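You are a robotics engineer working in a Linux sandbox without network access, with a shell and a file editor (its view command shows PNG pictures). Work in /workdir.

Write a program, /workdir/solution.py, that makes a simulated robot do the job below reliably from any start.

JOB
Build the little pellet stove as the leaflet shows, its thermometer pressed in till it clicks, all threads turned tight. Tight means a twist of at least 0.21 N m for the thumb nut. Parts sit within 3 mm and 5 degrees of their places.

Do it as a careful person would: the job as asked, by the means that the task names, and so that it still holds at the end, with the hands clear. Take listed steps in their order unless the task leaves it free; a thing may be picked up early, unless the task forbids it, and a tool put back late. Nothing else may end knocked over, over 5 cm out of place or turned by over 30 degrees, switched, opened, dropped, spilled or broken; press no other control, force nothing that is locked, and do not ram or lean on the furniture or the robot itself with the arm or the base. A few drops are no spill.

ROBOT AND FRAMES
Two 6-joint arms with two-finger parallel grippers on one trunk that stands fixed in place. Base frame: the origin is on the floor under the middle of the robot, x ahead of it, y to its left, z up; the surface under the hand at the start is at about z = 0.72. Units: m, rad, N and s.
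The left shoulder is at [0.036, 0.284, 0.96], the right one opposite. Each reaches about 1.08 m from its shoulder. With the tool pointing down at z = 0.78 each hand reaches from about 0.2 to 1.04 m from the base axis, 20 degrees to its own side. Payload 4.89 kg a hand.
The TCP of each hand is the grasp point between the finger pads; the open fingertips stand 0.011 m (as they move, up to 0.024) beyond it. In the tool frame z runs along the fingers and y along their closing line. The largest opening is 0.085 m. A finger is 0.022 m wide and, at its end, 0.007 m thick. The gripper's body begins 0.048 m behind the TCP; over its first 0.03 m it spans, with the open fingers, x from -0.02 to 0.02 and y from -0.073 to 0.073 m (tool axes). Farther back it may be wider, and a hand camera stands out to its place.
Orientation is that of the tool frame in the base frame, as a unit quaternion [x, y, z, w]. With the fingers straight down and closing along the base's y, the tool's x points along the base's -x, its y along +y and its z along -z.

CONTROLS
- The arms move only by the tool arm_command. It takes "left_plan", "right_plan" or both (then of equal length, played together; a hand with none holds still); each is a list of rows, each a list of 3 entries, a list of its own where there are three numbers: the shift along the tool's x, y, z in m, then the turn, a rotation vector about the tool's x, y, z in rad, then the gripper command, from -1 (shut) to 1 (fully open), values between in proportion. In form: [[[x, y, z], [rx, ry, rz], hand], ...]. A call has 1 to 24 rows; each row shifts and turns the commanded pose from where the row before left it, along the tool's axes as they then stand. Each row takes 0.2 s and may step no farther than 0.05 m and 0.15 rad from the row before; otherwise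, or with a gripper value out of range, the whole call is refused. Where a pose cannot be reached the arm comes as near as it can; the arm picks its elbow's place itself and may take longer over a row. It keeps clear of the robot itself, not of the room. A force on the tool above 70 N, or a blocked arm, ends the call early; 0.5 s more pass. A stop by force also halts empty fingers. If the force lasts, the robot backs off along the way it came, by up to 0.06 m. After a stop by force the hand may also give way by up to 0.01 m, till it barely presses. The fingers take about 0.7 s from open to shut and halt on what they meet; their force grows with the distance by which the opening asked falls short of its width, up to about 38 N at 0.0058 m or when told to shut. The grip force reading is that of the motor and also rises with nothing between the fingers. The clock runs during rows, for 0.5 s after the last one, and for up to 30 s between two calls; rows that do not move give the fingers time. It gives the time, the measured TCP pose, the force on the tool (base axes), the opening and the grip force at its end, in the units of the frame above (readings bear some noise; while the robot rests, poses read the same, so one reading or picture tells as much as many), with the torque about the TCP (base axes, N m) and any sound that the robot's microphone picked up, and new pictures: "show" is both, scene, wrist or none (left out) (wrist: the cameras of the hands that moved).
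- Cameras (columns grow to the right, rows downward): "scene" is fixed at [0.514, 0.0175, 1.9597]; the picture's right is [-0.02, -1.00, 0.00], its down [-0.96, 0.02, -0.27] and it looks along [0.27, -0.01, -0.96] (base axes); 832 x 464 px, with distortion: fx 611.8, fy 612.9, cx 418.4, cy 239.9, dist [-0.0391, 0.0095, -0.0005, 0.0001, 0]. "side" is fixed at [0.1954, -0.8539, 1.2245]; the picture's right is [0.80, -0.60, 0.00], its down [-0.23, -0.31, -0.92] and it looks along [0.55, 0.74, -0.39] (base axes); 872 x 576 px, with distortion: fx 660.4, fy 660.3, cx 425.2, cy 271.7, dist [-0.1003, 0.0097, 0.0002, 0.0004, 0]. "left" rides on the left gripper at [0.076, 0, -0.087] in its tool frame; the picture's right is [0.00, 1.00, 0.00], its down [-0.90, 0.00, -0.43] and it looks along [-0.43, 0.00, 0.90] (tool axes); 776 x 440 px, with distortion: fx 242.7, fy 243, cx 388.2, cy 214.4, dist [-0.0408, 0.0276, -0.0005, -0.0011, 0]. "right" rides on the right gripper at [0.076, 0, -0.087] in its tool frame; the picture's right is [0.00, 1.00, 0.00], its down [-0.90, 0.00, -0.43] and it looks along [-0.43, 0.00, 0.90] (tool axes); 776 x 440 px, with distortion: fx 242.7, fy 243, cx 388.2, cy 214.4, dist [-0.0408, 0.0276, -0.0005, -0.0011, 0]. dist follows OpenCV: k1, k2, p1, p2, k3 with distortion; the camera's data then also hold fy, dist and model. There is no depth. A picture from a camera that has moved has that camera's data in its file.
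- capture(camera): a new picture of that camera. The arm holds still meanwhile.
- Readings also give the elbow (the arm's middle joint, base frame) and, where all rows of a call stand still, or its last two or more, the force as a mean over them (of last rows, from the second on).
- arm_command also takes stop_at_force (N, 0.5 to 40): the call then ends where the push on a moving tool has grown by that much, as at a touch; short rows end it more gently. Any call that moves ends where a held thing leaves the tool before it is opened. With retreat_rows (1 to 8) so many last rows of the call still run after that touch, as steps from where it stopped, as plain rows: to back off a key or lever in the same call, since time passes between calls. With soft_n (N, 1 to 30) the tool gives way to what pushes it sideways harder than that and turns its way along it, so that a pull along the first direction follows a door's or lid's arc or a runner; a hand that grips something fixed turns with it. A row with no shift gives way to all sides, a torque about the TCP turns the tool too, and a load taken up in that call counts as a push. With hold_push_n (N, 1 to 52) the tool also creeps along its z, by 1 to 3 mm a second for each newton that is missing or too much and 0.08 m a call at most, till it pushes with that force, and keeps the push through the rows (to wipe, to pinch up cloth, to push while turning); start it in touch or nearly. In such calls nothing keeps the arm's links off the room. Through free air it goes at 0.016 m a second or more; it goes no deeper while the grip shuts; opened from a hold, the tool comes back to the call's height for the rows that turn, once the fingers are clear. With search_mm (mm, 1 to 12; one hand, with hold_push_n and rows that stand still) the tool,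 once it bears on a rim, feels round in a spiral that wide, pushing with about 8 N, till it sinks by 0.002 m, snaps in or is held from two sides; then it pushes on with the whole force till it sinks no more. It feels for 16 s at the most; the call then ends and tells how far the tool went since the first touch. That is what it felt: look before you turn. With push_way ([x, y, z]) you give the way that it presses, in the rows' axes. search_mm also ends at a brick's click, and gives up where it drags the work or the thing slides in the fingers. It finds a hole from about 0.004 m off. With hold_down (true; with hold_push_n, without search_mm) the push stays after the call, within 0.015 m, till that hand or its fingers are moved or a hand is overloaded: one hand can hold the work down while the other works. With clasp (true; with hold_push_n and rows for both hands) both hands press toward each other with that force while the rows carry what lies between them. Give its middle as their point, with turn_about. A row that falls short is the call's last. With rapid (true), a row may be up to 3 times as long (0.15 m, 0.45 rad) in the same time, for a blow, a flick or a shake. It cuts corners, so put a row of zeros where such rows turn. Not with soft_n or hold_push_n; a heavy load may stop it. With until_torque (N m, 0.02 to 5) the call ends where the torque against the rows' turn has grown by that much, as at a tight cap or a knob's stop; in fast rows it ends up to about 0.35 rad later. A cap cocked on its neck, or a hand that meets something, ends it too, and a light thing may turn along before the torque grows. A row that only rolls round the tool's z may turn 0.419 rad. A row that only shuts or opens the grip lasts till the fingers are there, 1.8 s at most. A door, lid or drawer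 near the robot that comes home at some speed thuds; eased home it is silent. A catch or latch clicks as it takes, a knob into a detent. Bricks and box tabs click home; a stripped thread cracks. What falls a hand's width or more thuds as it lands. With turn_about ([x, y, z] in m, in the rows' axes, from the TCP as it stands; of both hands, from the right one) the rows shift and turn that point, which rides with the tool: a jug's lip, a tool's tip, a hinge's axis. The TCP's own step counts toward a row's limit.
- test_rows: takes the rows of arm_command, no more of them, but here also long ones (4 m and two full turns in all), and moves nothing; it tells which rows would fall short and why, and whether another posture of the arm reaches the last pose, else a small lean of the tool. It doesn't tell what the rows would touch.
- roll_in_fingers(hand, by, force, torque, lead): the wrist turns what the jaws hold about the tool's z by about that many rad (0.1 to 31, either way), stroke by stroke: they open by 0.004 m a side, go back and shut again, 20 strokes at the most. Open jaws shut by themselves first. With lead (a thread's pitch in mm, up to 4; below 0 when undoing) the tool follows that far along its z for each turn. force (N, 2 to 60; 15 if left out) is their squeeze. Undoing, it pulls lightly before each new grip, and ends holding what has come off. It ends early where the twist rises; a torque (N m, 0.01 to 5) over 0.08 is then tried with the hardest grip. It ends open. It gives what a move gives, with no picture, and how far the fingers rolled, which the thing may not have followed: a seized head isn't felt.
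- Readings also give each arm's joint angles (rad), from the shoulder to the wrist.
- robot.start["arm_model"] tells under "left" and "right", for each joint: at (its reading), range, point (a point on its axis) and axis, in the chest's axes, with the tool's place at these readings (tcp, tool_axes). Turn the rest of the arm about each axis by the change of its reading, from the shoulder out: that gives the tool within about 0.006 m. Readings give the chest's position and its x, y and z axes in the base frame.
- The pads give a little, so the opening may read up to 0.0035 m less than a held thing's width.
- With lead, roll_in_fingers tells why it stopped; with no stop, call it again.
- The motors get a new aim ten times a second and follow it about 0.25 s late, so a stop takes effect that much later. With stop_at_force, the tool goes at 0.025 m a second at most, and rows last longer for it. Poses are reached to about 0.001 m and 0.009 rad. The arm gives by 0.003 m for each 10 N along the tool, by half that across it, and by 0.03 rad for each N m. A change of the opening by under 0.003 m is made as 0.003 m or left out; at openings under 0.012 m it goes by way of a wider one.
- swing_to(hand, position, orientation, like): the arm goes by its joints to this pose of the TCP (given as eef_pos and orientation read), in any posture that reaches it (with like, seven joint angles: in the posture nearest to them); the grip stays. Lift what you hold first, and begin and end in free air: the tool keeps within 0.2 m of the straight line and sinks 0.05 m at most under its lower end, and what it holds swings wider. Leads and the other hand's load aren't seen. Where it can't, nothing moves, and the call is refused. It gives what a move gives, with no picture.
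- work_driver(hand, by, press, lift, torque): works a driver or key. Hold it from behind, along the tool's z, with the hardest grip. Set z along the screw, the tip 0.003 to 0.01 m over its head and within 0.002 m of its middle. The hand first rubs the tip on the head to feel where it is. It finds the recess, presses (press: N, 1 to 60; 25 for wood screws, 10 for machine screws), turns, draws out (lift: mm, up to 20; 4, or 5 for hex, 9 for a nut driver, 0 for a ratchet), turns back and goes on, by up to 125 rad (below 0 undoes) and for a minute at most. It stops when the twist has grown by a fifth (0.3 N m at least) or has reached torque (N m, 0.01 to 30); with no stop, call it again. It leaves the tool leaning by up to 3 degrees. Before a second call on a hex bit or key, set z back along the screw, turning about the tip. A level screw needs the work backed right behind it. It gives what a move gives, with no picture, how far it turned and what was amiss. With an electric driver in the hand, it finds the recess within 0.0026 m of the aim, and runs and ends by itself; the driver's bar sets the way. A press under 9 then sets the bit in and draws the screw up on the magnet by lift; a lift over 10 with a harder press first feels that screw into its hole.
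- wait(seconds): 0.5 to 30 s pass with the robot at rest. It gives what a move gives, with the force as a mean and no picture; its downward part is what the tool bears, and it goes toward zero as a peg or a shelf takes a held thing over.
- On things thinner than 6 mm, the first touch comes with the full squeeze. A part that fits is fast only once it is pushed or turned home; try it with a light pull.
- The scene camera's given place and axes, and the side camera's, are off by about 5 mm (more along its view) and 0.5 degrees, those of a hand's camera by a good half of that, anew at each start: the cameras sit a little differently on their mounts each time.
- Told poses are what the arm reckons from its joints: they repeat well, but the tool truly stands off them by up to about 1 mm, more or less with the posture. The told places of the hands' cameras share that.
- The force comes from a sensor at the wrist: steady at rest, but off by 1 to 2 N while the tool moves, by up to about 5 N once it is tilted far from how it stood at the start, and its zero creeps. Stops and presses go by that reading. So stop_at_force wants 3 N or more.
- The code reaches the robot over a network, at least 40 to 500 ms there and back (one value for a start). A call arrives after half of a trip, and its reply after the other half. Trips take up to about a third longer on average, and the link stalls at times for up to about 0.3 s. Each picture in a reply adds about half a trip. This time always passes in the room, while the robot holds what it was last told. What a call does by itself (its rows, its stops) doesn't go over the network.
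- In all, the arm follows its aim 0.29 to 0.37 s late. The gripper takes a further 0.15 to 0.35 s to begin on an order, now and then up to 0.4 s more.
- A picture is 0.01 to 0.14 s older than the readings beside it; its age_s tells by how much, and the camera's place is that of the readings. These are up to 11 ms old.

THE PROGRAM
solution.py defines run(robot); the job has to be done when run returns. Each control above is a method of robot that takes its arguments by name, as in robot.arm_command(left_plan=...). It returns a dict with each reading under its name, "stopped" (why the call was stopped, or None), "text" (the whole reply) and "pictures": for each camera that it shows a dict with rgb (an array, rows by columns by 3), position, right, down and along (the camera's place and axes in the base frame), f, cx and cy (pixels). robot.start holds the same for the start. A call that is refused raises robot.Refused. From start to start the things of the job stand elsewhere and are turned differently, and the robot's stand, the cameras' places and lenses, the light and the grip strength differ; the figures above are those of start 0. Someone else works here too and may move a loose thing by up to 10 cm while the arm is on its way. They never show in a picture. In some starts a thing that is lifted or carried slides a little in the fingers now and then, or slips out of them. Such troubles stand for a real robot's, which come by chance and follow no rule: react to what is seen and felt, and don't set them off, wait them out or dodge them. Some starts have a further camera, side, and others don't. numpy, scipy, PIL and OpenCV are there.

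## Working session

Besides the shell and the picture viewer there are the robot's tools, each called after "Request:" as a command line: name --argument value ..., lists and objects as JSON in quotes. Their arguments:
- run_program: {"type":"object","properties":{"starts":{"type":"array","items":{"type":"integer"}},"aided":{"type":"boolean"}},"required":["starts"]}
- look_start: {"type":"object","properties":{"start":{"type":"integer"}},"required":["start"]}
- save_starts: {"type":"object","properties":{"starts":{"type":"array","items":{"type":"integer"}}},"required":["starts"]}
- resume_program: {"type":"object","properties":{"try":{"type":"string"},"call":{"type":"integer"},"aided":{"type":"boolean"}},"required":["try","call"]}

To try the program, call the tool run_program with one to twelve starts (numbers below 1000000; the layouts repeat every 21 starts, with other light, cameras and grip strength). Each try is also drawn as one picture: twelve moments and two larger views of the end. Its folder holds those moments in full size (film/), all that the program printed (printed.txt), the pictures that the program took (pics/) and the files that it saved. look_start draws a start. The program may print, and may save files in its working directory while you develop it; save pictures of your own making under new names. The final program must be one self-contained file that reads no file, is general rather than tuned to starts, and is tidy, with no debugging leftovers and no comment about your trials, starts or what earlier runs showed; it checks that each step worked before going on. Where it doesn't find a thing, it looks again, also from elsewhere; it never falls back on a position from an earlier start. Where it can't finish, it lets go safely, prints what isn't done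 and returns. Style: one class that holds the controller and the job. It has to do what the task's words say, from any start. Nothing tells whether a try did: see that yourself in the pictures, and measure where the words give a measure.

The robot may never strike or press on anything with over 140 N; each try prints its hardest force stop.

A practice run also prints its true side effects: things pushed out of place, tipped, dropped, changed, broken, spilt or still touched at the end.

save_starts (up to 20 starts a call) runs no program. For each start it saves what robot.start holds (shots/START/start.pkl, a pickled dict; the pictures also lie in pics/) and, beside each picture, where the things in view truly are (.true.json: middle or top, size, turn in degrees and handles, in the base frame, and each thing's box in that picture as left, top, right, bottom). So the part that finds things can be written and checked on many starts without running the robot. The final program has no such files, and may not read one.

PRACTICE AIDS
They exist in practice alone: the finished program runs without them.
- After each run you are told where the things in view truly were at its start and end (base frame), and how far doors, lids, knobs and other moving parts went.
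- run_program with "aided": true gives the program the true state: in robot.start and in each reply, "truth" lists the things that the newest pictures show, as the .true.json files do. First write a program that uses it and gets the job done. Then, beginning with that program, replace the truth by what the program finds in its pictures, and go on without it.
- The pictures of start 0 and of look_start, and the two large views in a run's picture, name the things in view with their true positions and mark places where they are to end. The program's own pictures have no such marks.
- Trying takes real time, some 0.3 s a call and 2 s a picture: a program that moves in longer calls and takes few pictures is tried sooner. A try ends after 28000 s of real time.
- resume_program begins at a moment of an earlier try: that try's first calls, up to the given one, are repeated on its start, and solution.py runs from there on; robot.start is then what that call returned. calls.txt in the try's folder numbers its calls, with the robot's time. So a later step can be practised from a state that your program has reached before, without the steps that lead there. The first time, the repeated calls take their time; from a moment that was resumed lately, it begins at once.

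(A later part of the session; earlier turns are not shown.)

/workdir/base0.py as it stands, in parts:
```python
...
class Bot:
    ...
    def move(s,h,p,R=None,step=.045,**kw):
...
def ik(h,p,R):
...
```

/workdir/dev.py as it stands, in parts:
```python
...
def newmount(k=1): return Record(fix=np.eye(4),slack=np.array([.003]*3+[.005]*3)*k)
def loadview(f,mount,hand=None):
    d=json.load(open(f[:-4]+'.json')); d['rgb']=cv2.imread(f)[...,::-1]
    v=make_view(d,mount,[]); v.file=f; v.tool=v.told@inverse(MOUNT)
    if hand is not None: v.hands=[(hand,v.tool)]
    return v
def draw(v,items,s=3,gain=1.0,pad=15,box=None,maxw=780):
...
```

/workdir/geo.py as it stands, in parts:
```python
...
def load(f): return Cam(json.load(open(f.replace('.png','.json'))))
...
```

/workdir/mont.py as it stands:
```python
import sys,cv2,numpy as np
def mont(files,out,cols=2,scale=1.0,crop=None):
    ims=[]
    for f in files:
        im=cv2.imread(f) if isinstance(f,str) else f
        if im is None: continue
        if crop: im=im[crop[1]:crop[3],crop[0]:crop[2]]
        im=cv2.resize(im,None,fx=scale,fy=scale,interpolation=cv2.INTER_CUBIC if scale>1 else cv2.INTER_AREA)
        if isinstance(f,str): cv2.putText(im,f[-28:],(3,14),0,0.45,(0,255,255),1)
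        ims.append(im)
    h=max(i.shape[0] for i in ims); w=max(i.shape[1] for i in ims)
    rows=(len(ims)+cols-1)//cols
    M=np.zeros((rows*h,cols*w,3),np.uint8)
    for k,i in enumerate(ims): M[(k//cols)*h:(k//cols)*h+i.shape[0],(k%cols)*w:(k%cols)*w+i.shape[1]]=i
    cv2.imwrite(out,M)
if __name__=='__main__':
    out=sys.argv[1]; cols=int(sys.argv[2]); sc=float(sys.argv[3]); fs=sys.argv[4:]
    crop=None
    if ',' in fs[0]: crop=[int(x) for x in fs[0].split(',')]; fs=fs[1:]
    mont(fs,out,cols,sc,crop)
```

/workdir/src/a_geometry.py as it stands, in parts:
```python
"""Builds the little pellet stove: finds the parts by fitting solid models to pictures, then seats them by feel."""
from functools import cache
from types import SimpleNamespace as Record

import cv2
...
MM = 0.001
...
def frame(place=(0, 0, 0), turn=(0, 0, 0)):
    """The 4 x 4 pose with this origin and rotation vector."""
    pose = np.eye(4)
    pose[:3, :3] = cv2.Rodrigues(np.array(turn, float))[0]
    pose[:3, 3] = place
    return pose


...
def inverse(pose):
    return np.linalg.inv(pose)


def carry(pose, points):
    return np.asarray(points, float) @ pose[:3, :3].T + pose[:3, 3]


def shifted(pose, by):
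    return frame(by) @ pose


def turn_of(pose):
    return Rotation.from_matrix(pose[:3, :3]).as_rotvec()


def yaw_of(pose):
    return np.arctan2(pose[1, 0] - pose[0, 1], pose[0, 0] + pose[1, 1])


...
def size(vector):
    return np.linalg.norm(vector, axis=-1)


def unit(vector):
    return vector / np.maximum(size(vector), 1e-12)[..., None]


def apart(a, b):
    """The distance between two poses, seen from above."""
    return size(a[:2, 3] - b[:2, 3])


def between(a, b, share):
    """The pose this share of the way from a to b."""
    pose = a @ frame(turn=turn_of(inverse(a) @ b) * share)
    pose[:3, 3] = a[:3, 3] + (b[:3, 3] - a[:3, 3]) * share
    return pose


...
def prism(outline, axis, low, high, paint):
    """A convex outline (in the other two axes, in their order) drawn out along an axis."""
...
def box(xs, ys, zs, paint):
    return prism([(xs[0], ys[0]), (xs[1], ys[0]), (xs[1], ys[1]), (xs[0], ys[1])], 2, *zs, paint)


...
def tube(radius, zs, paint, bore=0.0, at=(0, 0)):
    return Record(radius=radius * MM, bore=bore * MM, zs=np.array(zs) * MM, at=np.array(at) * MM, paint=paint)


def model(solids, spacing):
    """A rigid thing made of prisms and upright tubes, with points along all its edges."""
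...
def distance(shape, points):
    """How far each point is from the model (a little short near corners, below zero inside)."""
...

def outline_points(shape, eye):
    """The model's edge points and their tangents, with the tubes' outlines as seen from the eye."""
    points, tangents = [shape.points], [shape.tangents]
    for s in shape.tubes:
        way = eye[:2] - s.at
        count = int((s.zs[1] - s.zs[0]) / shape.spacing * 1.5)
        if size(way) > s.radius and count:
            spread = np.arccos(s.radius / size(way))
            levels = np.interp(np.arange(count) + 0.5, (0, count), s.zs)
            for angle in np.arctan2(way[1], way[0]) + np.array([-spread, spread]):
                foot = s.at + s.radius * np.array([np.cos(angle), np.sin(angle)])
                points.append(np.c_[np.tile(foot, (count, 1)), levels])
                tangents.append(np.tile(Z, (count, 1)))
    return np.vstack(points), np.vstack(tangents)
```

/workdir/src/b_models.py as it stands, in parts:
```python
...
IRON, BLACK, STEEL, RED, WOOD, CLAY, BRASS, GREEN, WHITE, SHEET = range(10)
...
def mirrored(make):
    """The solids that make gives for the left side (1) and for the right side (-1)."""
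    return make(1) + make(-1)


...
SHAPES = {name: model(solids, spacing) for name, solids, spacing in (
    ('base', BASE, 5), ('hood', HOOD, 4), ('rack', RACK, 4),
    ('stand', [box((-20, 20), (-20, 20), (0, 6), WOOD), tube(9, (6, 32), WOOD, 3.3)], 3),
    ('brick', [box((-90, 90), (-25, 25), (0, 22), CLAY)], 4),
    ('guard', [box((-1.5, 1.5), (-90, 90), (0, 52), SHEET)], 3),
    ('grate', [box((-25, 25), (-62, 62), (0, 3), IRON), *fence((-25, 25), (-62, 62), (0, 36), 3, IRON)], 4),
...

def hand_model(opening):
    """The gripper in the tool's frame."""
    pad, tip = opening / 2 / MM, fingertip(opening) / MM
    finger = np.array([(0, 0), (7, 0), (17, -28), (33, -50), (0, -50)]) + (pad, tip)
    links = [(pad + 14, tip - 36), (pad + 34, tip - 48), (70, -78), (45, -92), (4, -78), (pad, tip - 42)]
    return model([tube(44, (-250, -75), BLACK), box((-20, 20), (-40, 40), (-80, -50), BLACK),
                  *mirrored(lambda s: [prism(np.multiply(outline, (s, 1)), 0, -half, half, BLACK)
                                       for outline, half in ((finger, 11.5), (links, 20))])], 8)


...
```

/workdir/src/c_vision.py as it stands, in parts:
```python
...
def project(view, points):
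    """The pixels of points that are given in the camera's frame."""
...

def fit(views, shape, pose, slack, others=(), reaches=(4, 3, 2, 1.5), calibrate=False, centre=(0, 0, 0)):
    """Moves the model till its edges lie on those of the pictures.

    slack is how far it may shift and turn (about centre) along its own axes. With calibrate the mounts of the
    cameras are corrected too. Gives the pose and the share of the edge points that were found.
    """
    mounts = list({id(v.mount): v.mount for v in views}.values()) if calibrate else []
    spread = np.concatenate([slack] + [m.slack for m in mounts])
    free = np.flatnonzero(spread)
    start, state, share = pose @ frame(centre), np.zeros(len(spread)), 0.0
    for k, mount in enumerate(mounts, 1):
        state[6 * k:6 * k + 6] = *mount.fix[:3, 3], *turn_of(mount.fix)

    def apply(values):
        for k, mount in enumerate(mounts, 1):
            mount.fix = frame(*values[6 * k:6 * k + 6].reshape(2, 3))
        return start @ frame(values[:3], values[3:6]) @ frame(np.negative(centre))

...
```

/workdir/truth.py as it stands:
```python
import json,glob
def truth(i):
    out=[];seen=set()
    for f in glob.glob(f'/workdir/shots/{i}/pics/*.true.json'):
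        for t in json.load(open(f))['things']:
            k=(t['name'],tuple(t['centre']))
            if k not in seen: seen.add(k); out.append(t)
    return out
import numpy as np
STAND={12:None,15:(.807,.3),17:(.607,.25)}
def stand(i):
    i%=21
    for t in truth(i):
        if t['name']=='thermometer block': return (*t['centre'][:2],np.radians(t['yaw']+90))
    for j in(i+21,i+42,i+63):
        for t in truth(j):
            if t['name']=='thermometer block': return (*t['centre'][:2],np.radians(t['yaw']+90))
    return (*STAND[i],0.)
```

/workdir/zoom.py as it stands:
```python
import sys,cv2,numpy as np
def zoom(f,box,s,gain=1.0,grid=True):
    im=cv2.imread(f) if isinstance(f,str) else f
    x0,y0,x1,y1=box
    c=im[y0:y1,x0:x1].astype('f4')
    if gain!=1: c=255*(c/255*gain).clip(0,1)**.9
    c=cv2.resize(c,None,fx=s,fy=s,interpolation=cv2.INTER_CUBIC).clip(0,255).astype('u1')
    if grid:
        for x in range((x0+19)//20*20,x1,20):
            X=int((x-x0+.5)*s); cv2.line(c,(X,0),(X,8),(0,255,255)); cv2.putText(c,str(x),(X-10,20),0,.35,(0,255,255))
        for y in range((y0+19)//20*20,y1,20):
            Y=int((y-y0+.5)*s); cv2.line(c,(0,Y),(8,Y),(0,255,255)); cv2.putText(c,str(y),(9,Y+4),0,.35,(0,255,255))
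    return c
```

```bash
cd /workdir && ls runs/007_start17 && head -c 1500 runs/007_start17/calls.txt; echo; tail -3 runs/007_start17/calls.txt | cut -c1-200; ls -la --time-style=full-iso runs/007_start17/pics | sed -n '4p;$p'; python3 - <<'EOF'
import pickle,os,numpy as np
from base0 import *
from truth import *
for i in sorted(map(int,os.listdir('shots'))):
    s=pickle.load(open(f'shots/{i}/start.pkl','rb'))
    e=[abs(ik(h,s[h+'_eef_pos'],Rot.from_quat(s[h+'_orientation']).as_matrix())-s[h+'_joint angles']).max().round(3) for h in('left','right')]
    print(i,s['chest position'],e,s['left_eef_pos'],s['right_eef_pos'],min([t['foot_top_z'][0] for t in truth(i)],default=0),list(s['pictures']))
EOF
```

```text
calls.txt
film
film.png
pics
printed.txt
solution.py
1 1.8 s arm_command
2 4.3 s arm_command
3 5.8 s arm_command
4 6.0 s capture
5 7.4 s arm_command
6 7.6 s capture
7 9.6 s arm_command
8 10.7 s arm_command
9 10.9 s capture
10 12.9 s arm_command
11 15.9 s arm_command
12 17.6 s wait
13 17.9 s capture
14 21.4 s arm_command
15 22.7 s arm_command
16 23.9 s wait
17 24.1 s capture
18 25.7 s arm_command
19 27.0 s arm_command
20 28.2 s wait
21 28.5 s capture
22 30.1 s arm_command
23 32.9 s arm_command
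24 34.8 s arm_command
25 36.3 s arm_command
26 38.2 s arm_command
27 39.5 s arm_command
28 41.0 s arm_command
29 42.5 s arm_command
30 44.0 s arm_command
31 44.2 s capture
32 45.6 s arm_command
33 45.8 s capture
34 47.9 s arm_command
35 49.0 s arm_command
36 49.2 s capture
37 51.2 s arm_command
38 53.6 s arm_command
39 55.4 s wait
40 55.6 s capture
41 57.2 s arm_command
42 58.5 s arm_command
43 59.7 s wait
44 59.9 s capture
45 61.6 s arm_command
46 62.9 s arm_command
47 64.1 s wait
48 64.3 s capture
49 65.9 s arm_command
50 68.3 s arm_command
51 70.3 s arm_command
52 71.8 s arm_command
53 73.9 s arm_command
54 75.2 s arm_command
55 76.7 s arm_command
56 78.6 s arm_command
57 80.3 s arm_command
58 80.5 s capture
59 81.9 s arm_command
60 82.1 s capture
61 84.1 s arm_command
62 85.2 s arm_command
63 85.4 s capture
64 87.3 s arm_command
65 89.0 s arm_command
66 90.8 s wait
67 91.0 s capture
68 92.6 s arm_command
69 93.8 s arm_command
70 95.1 s wait
71 95.3 s capture
72 96.9 s arm_command
73 98.4 s arm_command
74 99.6 s wait
75 99.8 s capture
7
161 217.2 s arm_command
162 218.5 s arm_command
163 220.2 s arm_command
-rw-r--r-- 1 agent agent    276 1970-01-01 00:00:00.000000000 +0000 000_left.json
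-rw-r--r-- 1 agent agent 452624 1970-01-01 00:00:00.000000000 +0000 186_right.png
0 [-0.0001, -0.0001, 0.9602] [np.float64(0.0), np.float64(0.0)] [0.6126, 0.1856, 1.0284] [0.5734, -0.3569, 1.0198] 0.72 ['scene', 'right', 'left', 'side']
1 [-0.0, 0.0001, 0.96] [np.float64(0.001), np.float64(0.002)] [0.5952, 0.207, 1.0433] [0.5674, -0.2566, 1.0489] 0.72 ['scene', 'right', 'left', 'side']
2 [0.0, -0.0001, 0.9601] [np.float64(0.002), np.float64(0.002)] [0.651, 0.278, 1.0556] [0.5397, -0.2626, 1.0824] 0.72 ['scene', 'right', 'left', 'side']
3 [0.0001, 0.0001, 0.9601] [np.float64(0.002), np.float64(0.001)] [0.638, 0.3173, 1.0467] [0.5585, -0.2415, 1.0369] 0.72 ['scene', 'right', 'left', 'side']
4 [0.0001, -0.0001, 0.9598] [np.float64(0.001), np.float64(0.002)] [0.5381, 0.1571, 1.0773] [0.6764, -0.3019, 1.0113] 0.72 ['scene', 'right', 'left', 'side']
5 [-0.0001, -0.0, 0.9602] [np.float64(0.001), np.float64(0.002)] [0.5266, 0.3179, 0.9769] [0.5361, -0.1633, 1.0286] 0.72 ['scene', 'right', 'left', 'side']
6 [0.0001, 0.0, 0.9602] [np.float64(0.001), np.float64(0.001)] [0.6195, 0.2688, 1.0455] [0.5762, -0.3497, 0.9981] 0.72 ['scene', 'right', 'left', 'side']
7 [-0.0001, -0.0, 0.9599] [np.float64(0.003), np.float64(0.001)] [0.6415, 0.0866, 1.0051] [0.6151, -0.4595, 1.0701] 0.72 ['scene', 'right', 'left', 'side']
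8 [-0.0002, 0.0002, 0.9599] [np.float64(0.002), np.float64(0.001)] [0.6411, 0.356, 1.0172] [0.5495, -0.1094, 1.0855] 0.72 ['scene', 'right', 'left', 'side']
9 [0.0, -0.0001, 0.96] [np.float64(0.0), np.float64(0.001)] [0.6143, 0.1559, 1.0261] [0.5189, -0.3579, 0.9828] 0.72 ['scene', 'right', 'left', 'side']
10 [-0.0001, -0.0, 0.96] [np.float64(0.001), np.float64(0.002)] [0.6315, 0.1492, 1.0499] [0.6777, -0.3461, 1.0153] 0.72 ['scene', 'right', 'left', 'side']
11 [-0.0, -0.0, 0.9601] [np.float64(0.001), np.float64(0.002)] [0.6389, 0.2174, 1.0276] [0.5425, -0.2445, 0.9855] 0.72 ['scene', 'right', 'left', 'side']
12 [-0.0002, 0.0, 0.96] [np.float64(0.0), np.float64(0.001)] [0.5597, -0.0297, 1.0761] [0.2836, -0.7617, 0.9986] 0.72 ['scene', 'right', 'left', 'side']
13 [-0.0, -0.0001, 0.9602] [np.float64(0.002), np.float64(0.001)] [0.6269, 0.3556, 0.9771] [0.5254, -0.1957, 1.0105] 0.72 ['scene', 'right', 'left', 'side']
14 [0.0, -0.0001, 0.9602] [np.float64(0.001), np.float64(0.001)] [0.5935, 0.2634, 1.0563] [0.7109, -0.3144, 0.9782] 0.72 ['scene', 'right', 'left', 'side']
15 [0.0002, -0.0, 0.9598] [np.float64(0.001), np.float64(0.002)] [0.5182, 0.2139, 1.0643] [0.611, -0.2803, 0.9891] 0.72 ['scene', 'right', 'left', 'side']
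16 [0.0001, 0.0002, 0.96] [np.float64(0.001), np.float64(0.001)] [0.5272, 0.1908, 1.0826] [0.5158, -0.2191, 1.0195] 0.72 ['scene', 'right', 'left', 'side']
17 [-0.0001, -0.0, 0.9599] [np.float64(0.002), np.float64(0.002)] [0.6681, 0.2464, 1.0757] [0.699, -0.2634, 1.0203] 0.72 ['scene', 'right', 'left', 'side']
18 [0.0001, -0.0, 0.9599] [np.float64(0.002), np.float64(0.002)] [0.574, 0.2032, 1.0636] [0.5966, -0.2223, 1.0163] 0.72 ['scene', 'right', 'left', 'side']
19 [-0.0, 0.0, 0.9599] [np.float64(0.002), np.float64(0.001)] [0.6729, 0.3415, 0.9982] [0.6464, -0.2679, 0.9891] 0.72 ['scene', 'right', 'left', 'side']
20 [0.0, 0.0002, 0.96] [np.float64(0.003), np.float64(0.002)] [0.6689, 0.3137, 1.0514] [0.5561, -0.2495, 1.06] 0.72 ['scene', 'right', 'left', 'side']
21 [0.0001, 0.0002, 0.96] [np.float64(0.001), np.float64(0.002)] [0.5394, 0.1524, 1.0849] [0.6896, -0.3443, 0.9789] 0.72 ['scene', 'right', 'left', 'side']
22 [0.0, -0.0, 0.9601] [np.float64(0.001), np.float64(0.001)] [0.63, 0.2666, 0.9785] [0.512, -0.2279, 1.0681] 0.72 ['scene', 'right', 'left', 'side']
23 [-0.0, -0.0, 0.9601] [np.float64(0.003), np.float64(0.002)] [0.651, 0.3471, 1.0014] [0.6744, -0.3346, 1.0668] 0.72 ['scene', 'right', 'left', 'side']
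24 [0.0001, 0.0001, 0.96] [np.float64(0.002), np.float64(0.002)] [0.6887, 0.258, 0.9815] [0.5908, -0.22, 0.9973] 0.72 ['scene', 'right', 'left', 'side']
25 [0.0001, 0.0001, 0.96] [np.float64(0.002), np.float64(0.001)] [0.5403, 0.1509, 1.0367] [0.6093, -0.2661, 1.0694] 0.72 ['scene', 'right', 'left', 'side']
33 [-0.0, 0.0, 0.9602] [np.float64(0.001), np.float64(0.001)] [0.4673, -0.0822, 0.9831] [0.3076, -0.78, 1.0013] 0.72 ['scene', 'right', 'left', 'side']
42 [0.0002, 0.0001, 0.9598] [np.float64(0.001), np.float64(0.002)] [0.6594, 0.1629, 1.0288] [0.6641, -0.3803, 1.0763] 0.72 ['scene', 'right', 'left', 'side']
54 [0.0002, -0.0001, 0.96] [np.float64(0.001), np.float64(0.001)] [0.4664, -0.087, 1.0555] [0.3034, -0.7762, 1.0003] 0.72 ['scene', 'right', 'left', 'side']
75 [0.0, -0.0, 0.96] [np.float64(0.001), np.float64(0.001)] [0.56, -0.0155, 1.055] [0.3166, -0.7895, 1.0516] 0.72 ['scene', 'right', 'left', 'side']
```

```bash
cd /workdir && cat > src/c_arm.py <<'EOF'
# ---------------------------------------------------------------- the arms

SIDES = {'left': 1, 'right': -1}
UPPER_ARM, FOREARM, WRIST_ASIDE, WRIST_AHEAD, TOOL_LENGTH = 0.425, 0.392, 0.134, 0.1, 0.2421
WIDEST = 0.085
DOWN = frame(turn=Y * np.pi)
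HAND_BALLS = np.array([(0.084, 0, -0.103, 0.028), (0.05, 0, -0.118, 0.02), (0, 0, -0.11, 0.044), (0, 0, -0.15, 0.046),
                       (0, 0, -0.195, 0.05), (0, 0, -0.242, 0.056), (0, 0, -0.27, 0.05)])


def shoulder(hand):
    return np.array([0.06, 0.42 * SIDES[hand], 0.96])


def posture(hand, pose):
    """The arm's swing, shoulder and elbow angles and the wrist's pitch, tilt and roll; None if out of reach."""
    x, y, z = pose[:3, :3].T
    wrist = pose[:3, 3] - TOOL_LENGTH * z - shoulder(hand)
    if size(wrist[:2]) < 0.22:
        return None
    swing = np.arctan2(wrist[1], wrist[0]) + SIDES[hand] * np.arcsin(WRIST_ASIDE / size(wrist[:2]))
    out, aside = np.array([np.cos(swing), np.sin(swing), 0]), np.array([-np.sin(swing), np.cos(swing), 0])
    ahead = unit(out * -z[2] + Z * (z @ out))
    far, high = (wrist - WRIST_AHEAD * ahead) @ out, wrist[2] - WRIST_AHEAD * ahead[2]
    bend = (far ** 2 + high ** 2 - UPPER_ARM ** 2 - FOREARM ** 2) / (2 * UPPER_ARM * FOREARM)
    roll = np.arctan2(-y @ ahead, -x @ ahead)
    if not -0.93 < bend < 0.975 or abs(roll) > 2.95 or abs(z @ aside) > 0.88:
        return None
    elbow = np.arccos(bend)
    lift = np.arctan2(far, high) - np.arctan2(FOREARM * np.sin(elbow), UPPER_ARM + FOREARM * bend)
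    return np.array([swing, lift, elbow, np.arctan2(ahead[2], ahead @ out), np.arcsin(z @ aside), roll])


def arm_at(hand, angles):
    """The tool's pose in this posture, and balls (x, y, z, radius) that cover the arm and the hand's camera."""
    swing, lift, elbow, pitch, tilt, roll = angles
    out, aside = np.array([np.cos(swing), np.sin(swing), 0]), np.array([-np.sin(swing), np.cos(swing), 0])
    ahead, inward = out * np.cos(pitch) + Z * np.sin(pitch), -SIDES[hand] * aside
    knee = shoulder(hand) + UPPER_ARM * (out * np.sin(lift) + Z * np.cos(lift))
    cuff = knee + FOREARM * (out * np.sin(lift + elbow) + Z * np.cos(lift + elbow))
    wrist = cuff + WRIST_ASIDE * inward + WRIST_AHEAD * ahead
    z = (out * np.sin(pitch) - Z * np.cos(pitch)) * np.cos(tilt) + aside * np.sin(tilt)
    pose = frame(wrist + TOOL_LENGTH * z)
    pose[:3, 0], pose[:3, 2] = np.cross(z, ahead) * np.sin(roll) - ahead * np.cos(roll), z
    pose[:3, 1] = np.cross(z, pose[:3, 0])
    links = ((shoulder(hand) + 0.138 * inward, knee + 0.138 * inward, 7, 0.07), (knee, cuff, 8, 0.052),
             (cuff - 0.012 * inward, cuff + WRIST_ASIDE * inward, 4, 0.052),
             (wrist - 0.125 * ahead, wrist - 0.05 * ahead, 2, 0.052))
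    balls = [np.c_[np.linspace(a, b, count), np.full(count, radius)] for a, b, count, radius in links]
    return pose, np.vstack([*balls, np.c_[carry(pose, HAND_BALLS[:, :3]), HAND_BALLS[:, 3]]])


def fingertip(opening):
    """How far the fingertips stand beyond the TCP."""
    return np.sqrt(0.0575 ** 2 - (opening / 2 - 0.0057) ** 2) - 0.033


@cache
def gripper(opening):
    """The gripper's model in the tool's frame."""
    pad, tip = opening / 2 / MM, fingertip(opening) / MM
    finger = np.array([(0, 0), (7, 0), (17, -28), (33, -50), (0, -50)]) + (pad, tip)
    links = [(pad + 14, tip - 36), (pad + 34, tip - 48), (70, -78), (45, -92), (4, -78), (pad, tip - 42)]
    return model([tube(44, (-250, -75), BLACK), box((-20, 20), (-40, 40), (-80, -50), BLACK),
                  *mirrored(lambda s: [prism(np.multiply(outline, (s, 1)), 0, -half, half, BLACK)
                                       for outline, half in ((finger, 11.5), (links, 20))])], 8)


EOF
python3 - <<'EOF'
p='/workdir/src/b_models.py'; s=open(p).read()
s=s[:s.index('def hand_model')]
open(p,'w').write(s)
EOF
echo "hand_model=gripper" >> dev.py
cat > tmp/t.py <<'EOF'
import sys; sys.path.insert(0,'/workdir')
from dev import *
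rng=np.random.default_rng(0); e=0;n=0;t=time.time()
for k in range(2000):
    h=['left','right'][k%2]; P=frame(rng.uniform((.3,-.5,.7),(1,.5,1.1)),rng.normal(size=3)*(.4,.4,2))@DOWN
    q=posture(h,P)
    if q is not None: e=max(e,abs(arm_at(h,q)[0]-P).max()); n+=1
print(n,e,time.time()-t)
out=[]
for f,k,w in(('007_start17/pics/021_right',16,.034),('007_start17/pics/120_right',115,.056),('007_start17/pics/054_right',50,.0186)):
    v=loadview('/workdir/runs/'+f+'.png',newmount()); T=loadview('/workdir/runs/007_start17/pics/%03d_left.png'%k,newmount()).tool
    im=draw(v,[(gripper(w),T)],box=[200,0,576,300],s=2,gain=1.5); out.append(im)
for i in(0,5):
  s=pickle.load(open(f'/workdir/shots/{i}/start.pkl','rb'))
  for cam in('side','scene')[:2-(i>0)]:
    v=loadview(f'/workdir/shots/{i}/pics/000_{cam}.png',newmount()); im=cv2.imread(v.file)
    for h in SIDES:
        P=frame(s[h+'_eef_pos'],Rotation.from_quat(s[h+'_orientation']).as_rotvec()); B=arm_at(h,posture(h,P))[1]
        L=carry(inverse(v.told),B[:,:3])
        for p,l,b in zip(project(v,L),L,B):
            if l[2]>.1: cv2.circle(im,tuple(p.astype(int)),int(b[3]/l[2]*v.focal[0]),(0,255,0),1)
    out.append(cv2.resize(im,None,fx=752/im.shape[1],fy=752/im.shape[1]))
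mont(out,'/workdir/tmp/a.png',2)
EOF
python3 tmp/t.py
```

```text
1197 8.881784197001252e-16 0.2488114833831787
```

View /workdir/tmp/a.png

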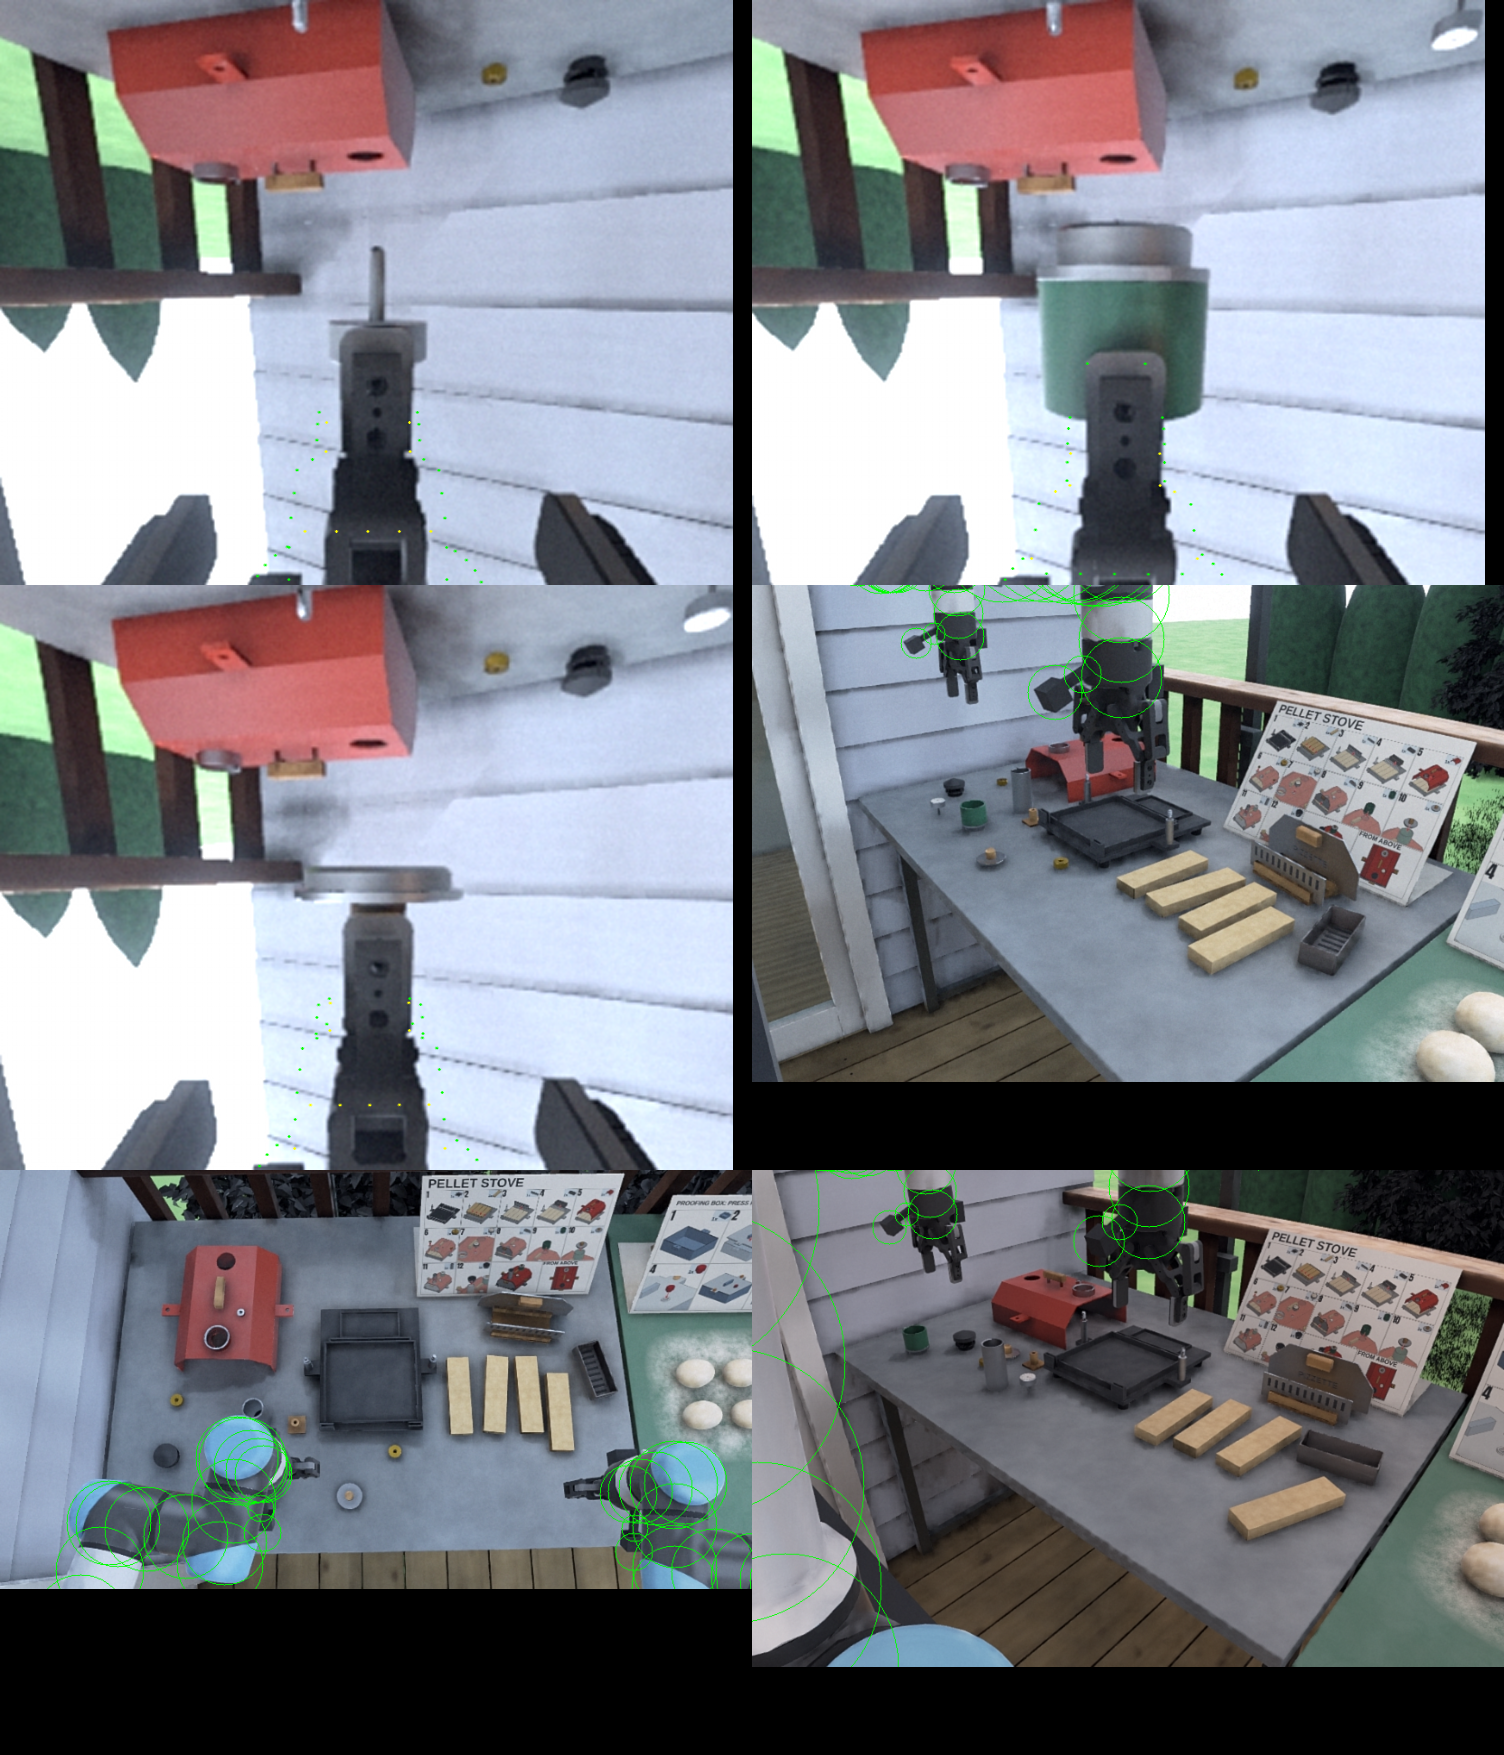

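```bash
cd /workdir && cat > src/c_arm.py <<'EOF'
# ---------------------------------------------------------------- the arms

SIDES = {'left': 1, 'right': -1}
UPPER_ARM, FOREARM, WRIST_ASIDE, WRIST_AHEAD, TOOL_LENGTH = 0.425, 0.392, 0.134, 0.1, 0.2421
WIDEST = 0.085
DOWN = frame(turn=Y * np.pi)
LENS = np.array([0.076, 0, -0.087])
HAND_BALLS = np.array([(0.084, 0, -0.1, 0.026), (0.05, 0, -0.118, 0.02), (0, 0, -0.11, 0.044), (0, 0, -0.15, 0.048),
                       (0, 0, -0.195, 0.054), (0, 0, -0.242, 0.062), (0, 0, -0.27, 0.056)])


def shoulder(hand):
    return np.array([0.06, 0.42 * SIDES[hand], 0.96])


def bearing(hand, point):
    """The direction and the distance of a point from the arm's first axis."""
    way = point[:2] - shoulder(hand)[:2]
    return np.arctan2(way[1], way[0]), size(way)


def posture(hand, pose):
    """How the arm stands with its tool in this pose, and how awkward that is; None if it can't get there."""
    x, y, z = pose[:3, :3].T
    wrist = pose[:3, 3] - TOOL_LENGTH * z
    heading, radius = bearing(hand, wrist)
    if radius < 0.22:
        return None
    swing = heading + SIDES[hand] * np.arcsin(WRIST_ASIDE / radius)
    out, aside = np.array([np.cos(swing), np.sin(swing), 0]), np.array([-np.sin(swing), np.cos(swing), 0])
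    ahead = unit(Z * (z @ out) - out * z[2])
    cuff = wrist - WRIST_AHEAD * ahead + SIDES[hand] * WRIST_ASIDE * aside
    far, high = (cuff - shoulder(hand)) @ out, cuff[2] - shoulder(hand)[2]
    bend = (far ** 2 + high ** 2 - UPPER_ARM ** 2 - FOREARM ** 2) / (2 * UPPER_ARM * FOREARM)
    roll = np.arctan2(-y @ ahead, -x @ ahead)
    if not -0.93 < bend < 0.98 or abs(roll) > 2.95 or abs(z @ aside) > 0.88:
        return None
    elbow = np.arccos(bend)
    lift = np.arctan2(far, high) - np.arctan2(FOREARM * np.sin(elbow), UPPER_ARM + FOREARM * bend)
    return Record(knee=shoulder(hand) + UPPER_ARM * (out * np.sin(lift) + Z * np.cos(lift)), cuff=cuff, wrist=wrist,
                  ahead=ahead, inward=-SIDES[hand] * aside, roll=roll, elbow=elbow,
                  strain=0.05 * abs(roll) + max(0, abs(roll) - 2.6) + 1.5 * max(0, 0.55 - elbow))


def arm_balls(hand, pose):
    """Balls (x, y, z, radius) that cover the arm and the hand's camera; None if the pose is out of reach."""
    arm = posture(hand, pose)
    if arm is None:
        return None
    links = ((shoulder(hand) + 0.138 * arm.inward, arm.knee + 0.138 * arm.inward, 7, 0.075),
             (arm.knee, arm.cuff, 8, 0.06), (arm.cuff - 0.012 * arm.inward, arm.cuff + 0.134 * arm.inward, 4, 0.06),
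             (arm.wrist - 0.125 * arm.ahead, arm.wrist - 0.05 * arm.ahead, 2, 0.06))
    return np.vstack([np.c_[np.linspace(a, b, count), np.full(count, radius)] for a, b, count, radius in links]
                     + [np.c_[carry(pose, HAND_BALLS[:, :3]), HAND_BALLS[:, 3]]])


def drawn_in(hand, pose):
    """The pose itself, or the nearest one toward the arm's first axis that the arm reaches."""
    way = unit((shoulder(hand) - pose[:3, 3]) * (1, 1, 0))
    for step in np.arange(0, 0.3, 0.005):
        if posture(hand, shifted(pose, way * step)):
            return shifted(pose, way * step)
    return pose


def line(a, b):
    """Poses along the straight way from a to b."""
    count = int(max(size(a[:3, 3] - b[:3, 3]) / 0.015, angle_between(a, b) / 0.1)) + 2
    return [between(a, b, share) for share in np.linspace(0, 1, count)]


def arc(hand, a, b, laps):
    """Poses from a to b round the arm's first axis; the tool turns about the upright, so its load stays level."""
    yaw = yaw_of(b @ inverse(a)) + 2 * np.pi * laps
    tilt = turn_of(inverse(frame(turn=Z * yaw) @ a) @ b)
    ends = np.array([(*bearing(hand, pose[:3, 3]), pose[2, 3]) for pose in (a, b)])
    poses = []
    for share in np.linspace(0, 1, int(max(apart(a, b) / 0.025, np.hypot(yaw, size(tilt)) / 0.1)) + 2):
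        heading, radius, height = ends[0] + (ends[1] - ends[0]) * share
        pose = frame(turn=Z * yaw * share) @ a @ frame(turn=tilt * share)
        pose[:3, 3] = *(shoulder(hand)[:2] + radius * np.array([np.cos(heading), np.sin(heading)])), height
        poses.append(drawn_in(hand, pose))
    return poses


def rows_along(poses, step, grip):
    """Rows that lead along the poses in steps of this length at most, easing in and out."""
    spans = [max(size(a[:3, 3] - b[:3, 3]) / step, angle_between(a, b) / min(0.14, 0.02 + 3 * step), 1e-9)
             for a, b in zip(poses, poses[1:])]
    count = int(sum(spans)) + 3
    weights = np.cumsum([0] + [min(k + 1, count - k, 3) for k in range(count)])
    places = np.interp(weights / weights[-1] * sum(spans), np.cumsum([0] + spans), np.arange(len(poses)))
    stops = [between(poses[k], poses[k + 1], place - k)
             for place, k in zip(places, np.minimum(places.astype(int), len(spans) - 1))]
    moves = [inverse(a) @ b for a, b in zip(stops, stops[1:])]
    return [[move[:3, 3].tolist(), turn_of(move).tolist(), grip] for move in moves]


def fingertip(opening):
    """How far the fingertips stand beyond the TCP."""
    return np.sqrt(0.0575 ** 2 - (opening / 2 - 0.0057) ** 2) - 0.033


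@cache
def gripper(opening):
    """The gripper's model in the tool's frame."""
    pad, tip = opening / 2 / MM, fingertip(opening) / MM
    finger = np.array([(0, 0), (7, 0), (17, -28), (33, -50), (0, -50)]) + (pad, tip)
    links = [(pad + 14, tip - 42), (pad + 34, tip - 48), (70, -78), (45, -92), (4, -78), (pad, tip - 46)]
    return model([tube(44, (-250, -80), BLACK), box((-20, 20), (-40, 40), (-80, -48), BLACK),
                  *mirrored(lambda s: [prism(np.multiply(outline, (s, 1)), 0, -half, half, BLACK)
                                       for outline, half in ((finger, 11.5), (links, 20))])], 8)


def hold(point, heading, width, beyond, floor=-99, cost=0.0):
    """A way to take a part (mm): the pads meet it at the point and reach so far beyond, but not below the floor."""
    return Record(point=np.array(point) * MM, heading=heading, width=width * MM, beyond=beyond * MM, floor=floor * MM,
                  cost=cost)


def all_round(level, *measures):
    return [hold((0, 0, level), heading, *measures) for heading in np.radians(np.arange(0, 180, 15))]


ACROSS = np.pi / 2
HOLDS = {
    'brick': [hold((0, 0, 19), 0, 50, 3, 15)],
    'guard': [hold((0, y, 44), ACROSS, 3, 8, cost=abs(y) / 400) for y in (0, -25, 25, -50, 50, -70, 70)],
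    'grate': mirrored(lambda s: [hold((s * 26.5, 0, 28), ACROSS, 3, 8), hold((0, s * 63.5, 28), 0, 3, 8, cost=0.15)]),
    'hood': [hold((12, 0, 124), 0, 17.4, 9), hold((12, 0, 124), ACROSS, 70, 9, cost=0.3)],
    'nut': all_round(10, 28, 6, 3),
    'thermometer': all_round(31, 34, 5, 21),
    'front': [hold((-14.5, 0, 84), 0, 49, 9)],
    'hopper': all_round(45, 56, 10),
    'lid': all_round(20, 19, 6),
    'chimney': all_round(85, 46, 12),
    'cowl': all_round(30, 54, 7)}


@cache
def grasps(name):
    """The tool's poses in a part's frame that take it, upright and leaning about the fingers' closing line."""
    found = []
    for way, flip, lean in product(HOLDS[name], (0, np.pi), np.radians(np.arange(-60, 61, 7.5))):
        pads = frame(way.point, Z * (way.heading + flip)) @ frame(turn=Y * lean) @ DOWN
        for back in np.arange(0, way.beyond + 0.004, 0.001):
            pose = pads @ frame(Z * (way.beyond - back - fingertip(way.width)))
            points = carry(pose, gripper(way.width + 0.005).points)
            if points[:, 2].min() > way.floor and distance(SHAPES[name], points).min() > 0.001:
                found.append(Record(pose=pose, width=way.width, lean=abs(lean), cost=way.cost + abs(lean)))
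                break
    return found


EOF
python3 - <<'EOF'
p='/workdir/src/a_geometry.py'; s=open(p).read()
s=s.replace("from functools import cache\n","from functools import cache\nfrom itertools import product\n")
s=s.replace('''def between(a, b, share):''','''def angle_between(a, b):
    return np.arccos(np.clip((np.sum(a[:3, :3] * b[:3, :3]) - 1) / 2, -1, 1))


def between(a, b, share):''')
s=s.replace('''def outline_points(''','''def footprint(shape, poses, margin):
    """The convex outline on the table that holds the model in all these poses, with a margin round it."""
    points = np.vstack([carry(pose, shape.points)[:, :2] for pose in poses])
    ring = margin * np.array([(np.cos(a), np.sin(a)) for a in np.arange(8) * np.pi / 4])
    return cv2.convexHull((cv2.convexHull(points.astype(np.float32)) + ring).reshape(-1, 2).astype(np.float32))


def overlap(a, b):
    """The area that two footprints share."""
    return cv2.intersectConvexConvex(a / MM, b / MM)[0] * MM * MM


def outline_points(''')
open(p,'w').write(s)
p='/workdir/src/c_vision.py'; s=open(p).read()
s=s.replace('''def fit(views, shape, pose, slack, others=(), reaches=(4, 3, 2, 1.5), calibrate=False, centre=(0, 0, 0)):
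    """Moves the model till its edges lie on those of the pictures.

    slack is how far it may shift and turn (about centre) along its own axes. With calibrate the mounts of the
    cameras are corrected too. Gives the pose and the share of the edge points that were found.
    """''','''def fit(views, shape, pose, slack, others=(), reaches=(4, 3, 2, 1.5), calibrate=False, pivot=None):
    """Moves the model till its edges lie on those of the pictures.

    slack is how far it may shift and turn along the axes of pivot (left out: level axes at its own origin). With
    calibrate the cameras' mounts are corrected too. Gives the pose and the share of the edge points that were found.
    """
    pivot = frame(pose[:3, 3], Z * yaw_of(pose)) if pivot is None else pivot''')
s=s.replace("start, state, share = pose @ frame(centre), np.zeros(len(spread)), 0.0","start, state, share = inverse(pivot) @ pose, np.zeros(len(spread)), 0.0")
s=s.replace("return start @ frame(values[:3], values[3:6]) @ frame(np.negative(centre))","return pivot @ frame(values[:3], values[3:6]) @ start")
open(p,'w').write(s)
p='/workdir/src/b_models.py'; s=open(p).read()
s=s.rstrip()+'''
# The table's top, and what stands round it: the house wall and its door frame, the railing, the leaflet, the next table.
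TABLE_HALF = 0.41, 0.6
TOP = model([box((-410, 410), (-600, 600), (-1, 0), SHEET)], 15)
ROOM = model([box((-410, 410), (-600, 600), (-60, 0), SHEET), box((-2000, 1000), (600, 900), (-720, 1500), WHITE),
              box((-620, -400), (570, 700), (-720, 1500), WHITE), box((420, 600), (-2000, 700), (-720, 330), WOOD),
              prism([(185, 0), (335, 285), (420, 285), (420, 0)], 1, -1500, -110, WHITE),
              box((-410, 410), (-1500, -630), (-60, 90), GREEN)], 500)


'''
open(p,'w').write(s)
EOF
cat > tmp/t.py <<'EOF'
import sys; sys.path.insert(0,'/workdir')
from dev import *
for k in HOLDS:
    t=time.time(); g=grasps(k); print(k,len(g),sorted({round(np.degrees(x.lean)) for x in g}),round(time.time()-t,2))
EOF
python3 tmp/t.py
```

```text
brick 22 [0, 7, 15, 22, 30, 38] 0.01
guard 238 [0, 7, 15, 22, 30, 38, 45, 53, 60] 0.01
grate 120 [0, 7, 15, 22, 30, 38, 45, 53, 60] 0.01
hood 68 [0, 7, 15, 22, 30, 38, 45, 53, 60] 0.01
nut 312 [0, 7, 15, 22, 30, 38, 45] 0.05
thermometer 408 [0, 7, 15, 22, 30, 38, 45, 53, 60] 0.05
front 20 [0, 7, 15, 22, 30, 38, 45, 53, 60] 0.01
hopper 408 [0, 7, 15, 22, 30, 38, 45, 53, 60] 0.04
lid 360 [0, 7, 15, 22, 30, 38, 45, 53] 0.17
chimney 408 [0, 7, 15, 22, 30, 38, 45, 53, 60] 0.03
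cowl 408 [0, 7, 15, 22, 30, 38, 45, 53, 60] 0.04
```

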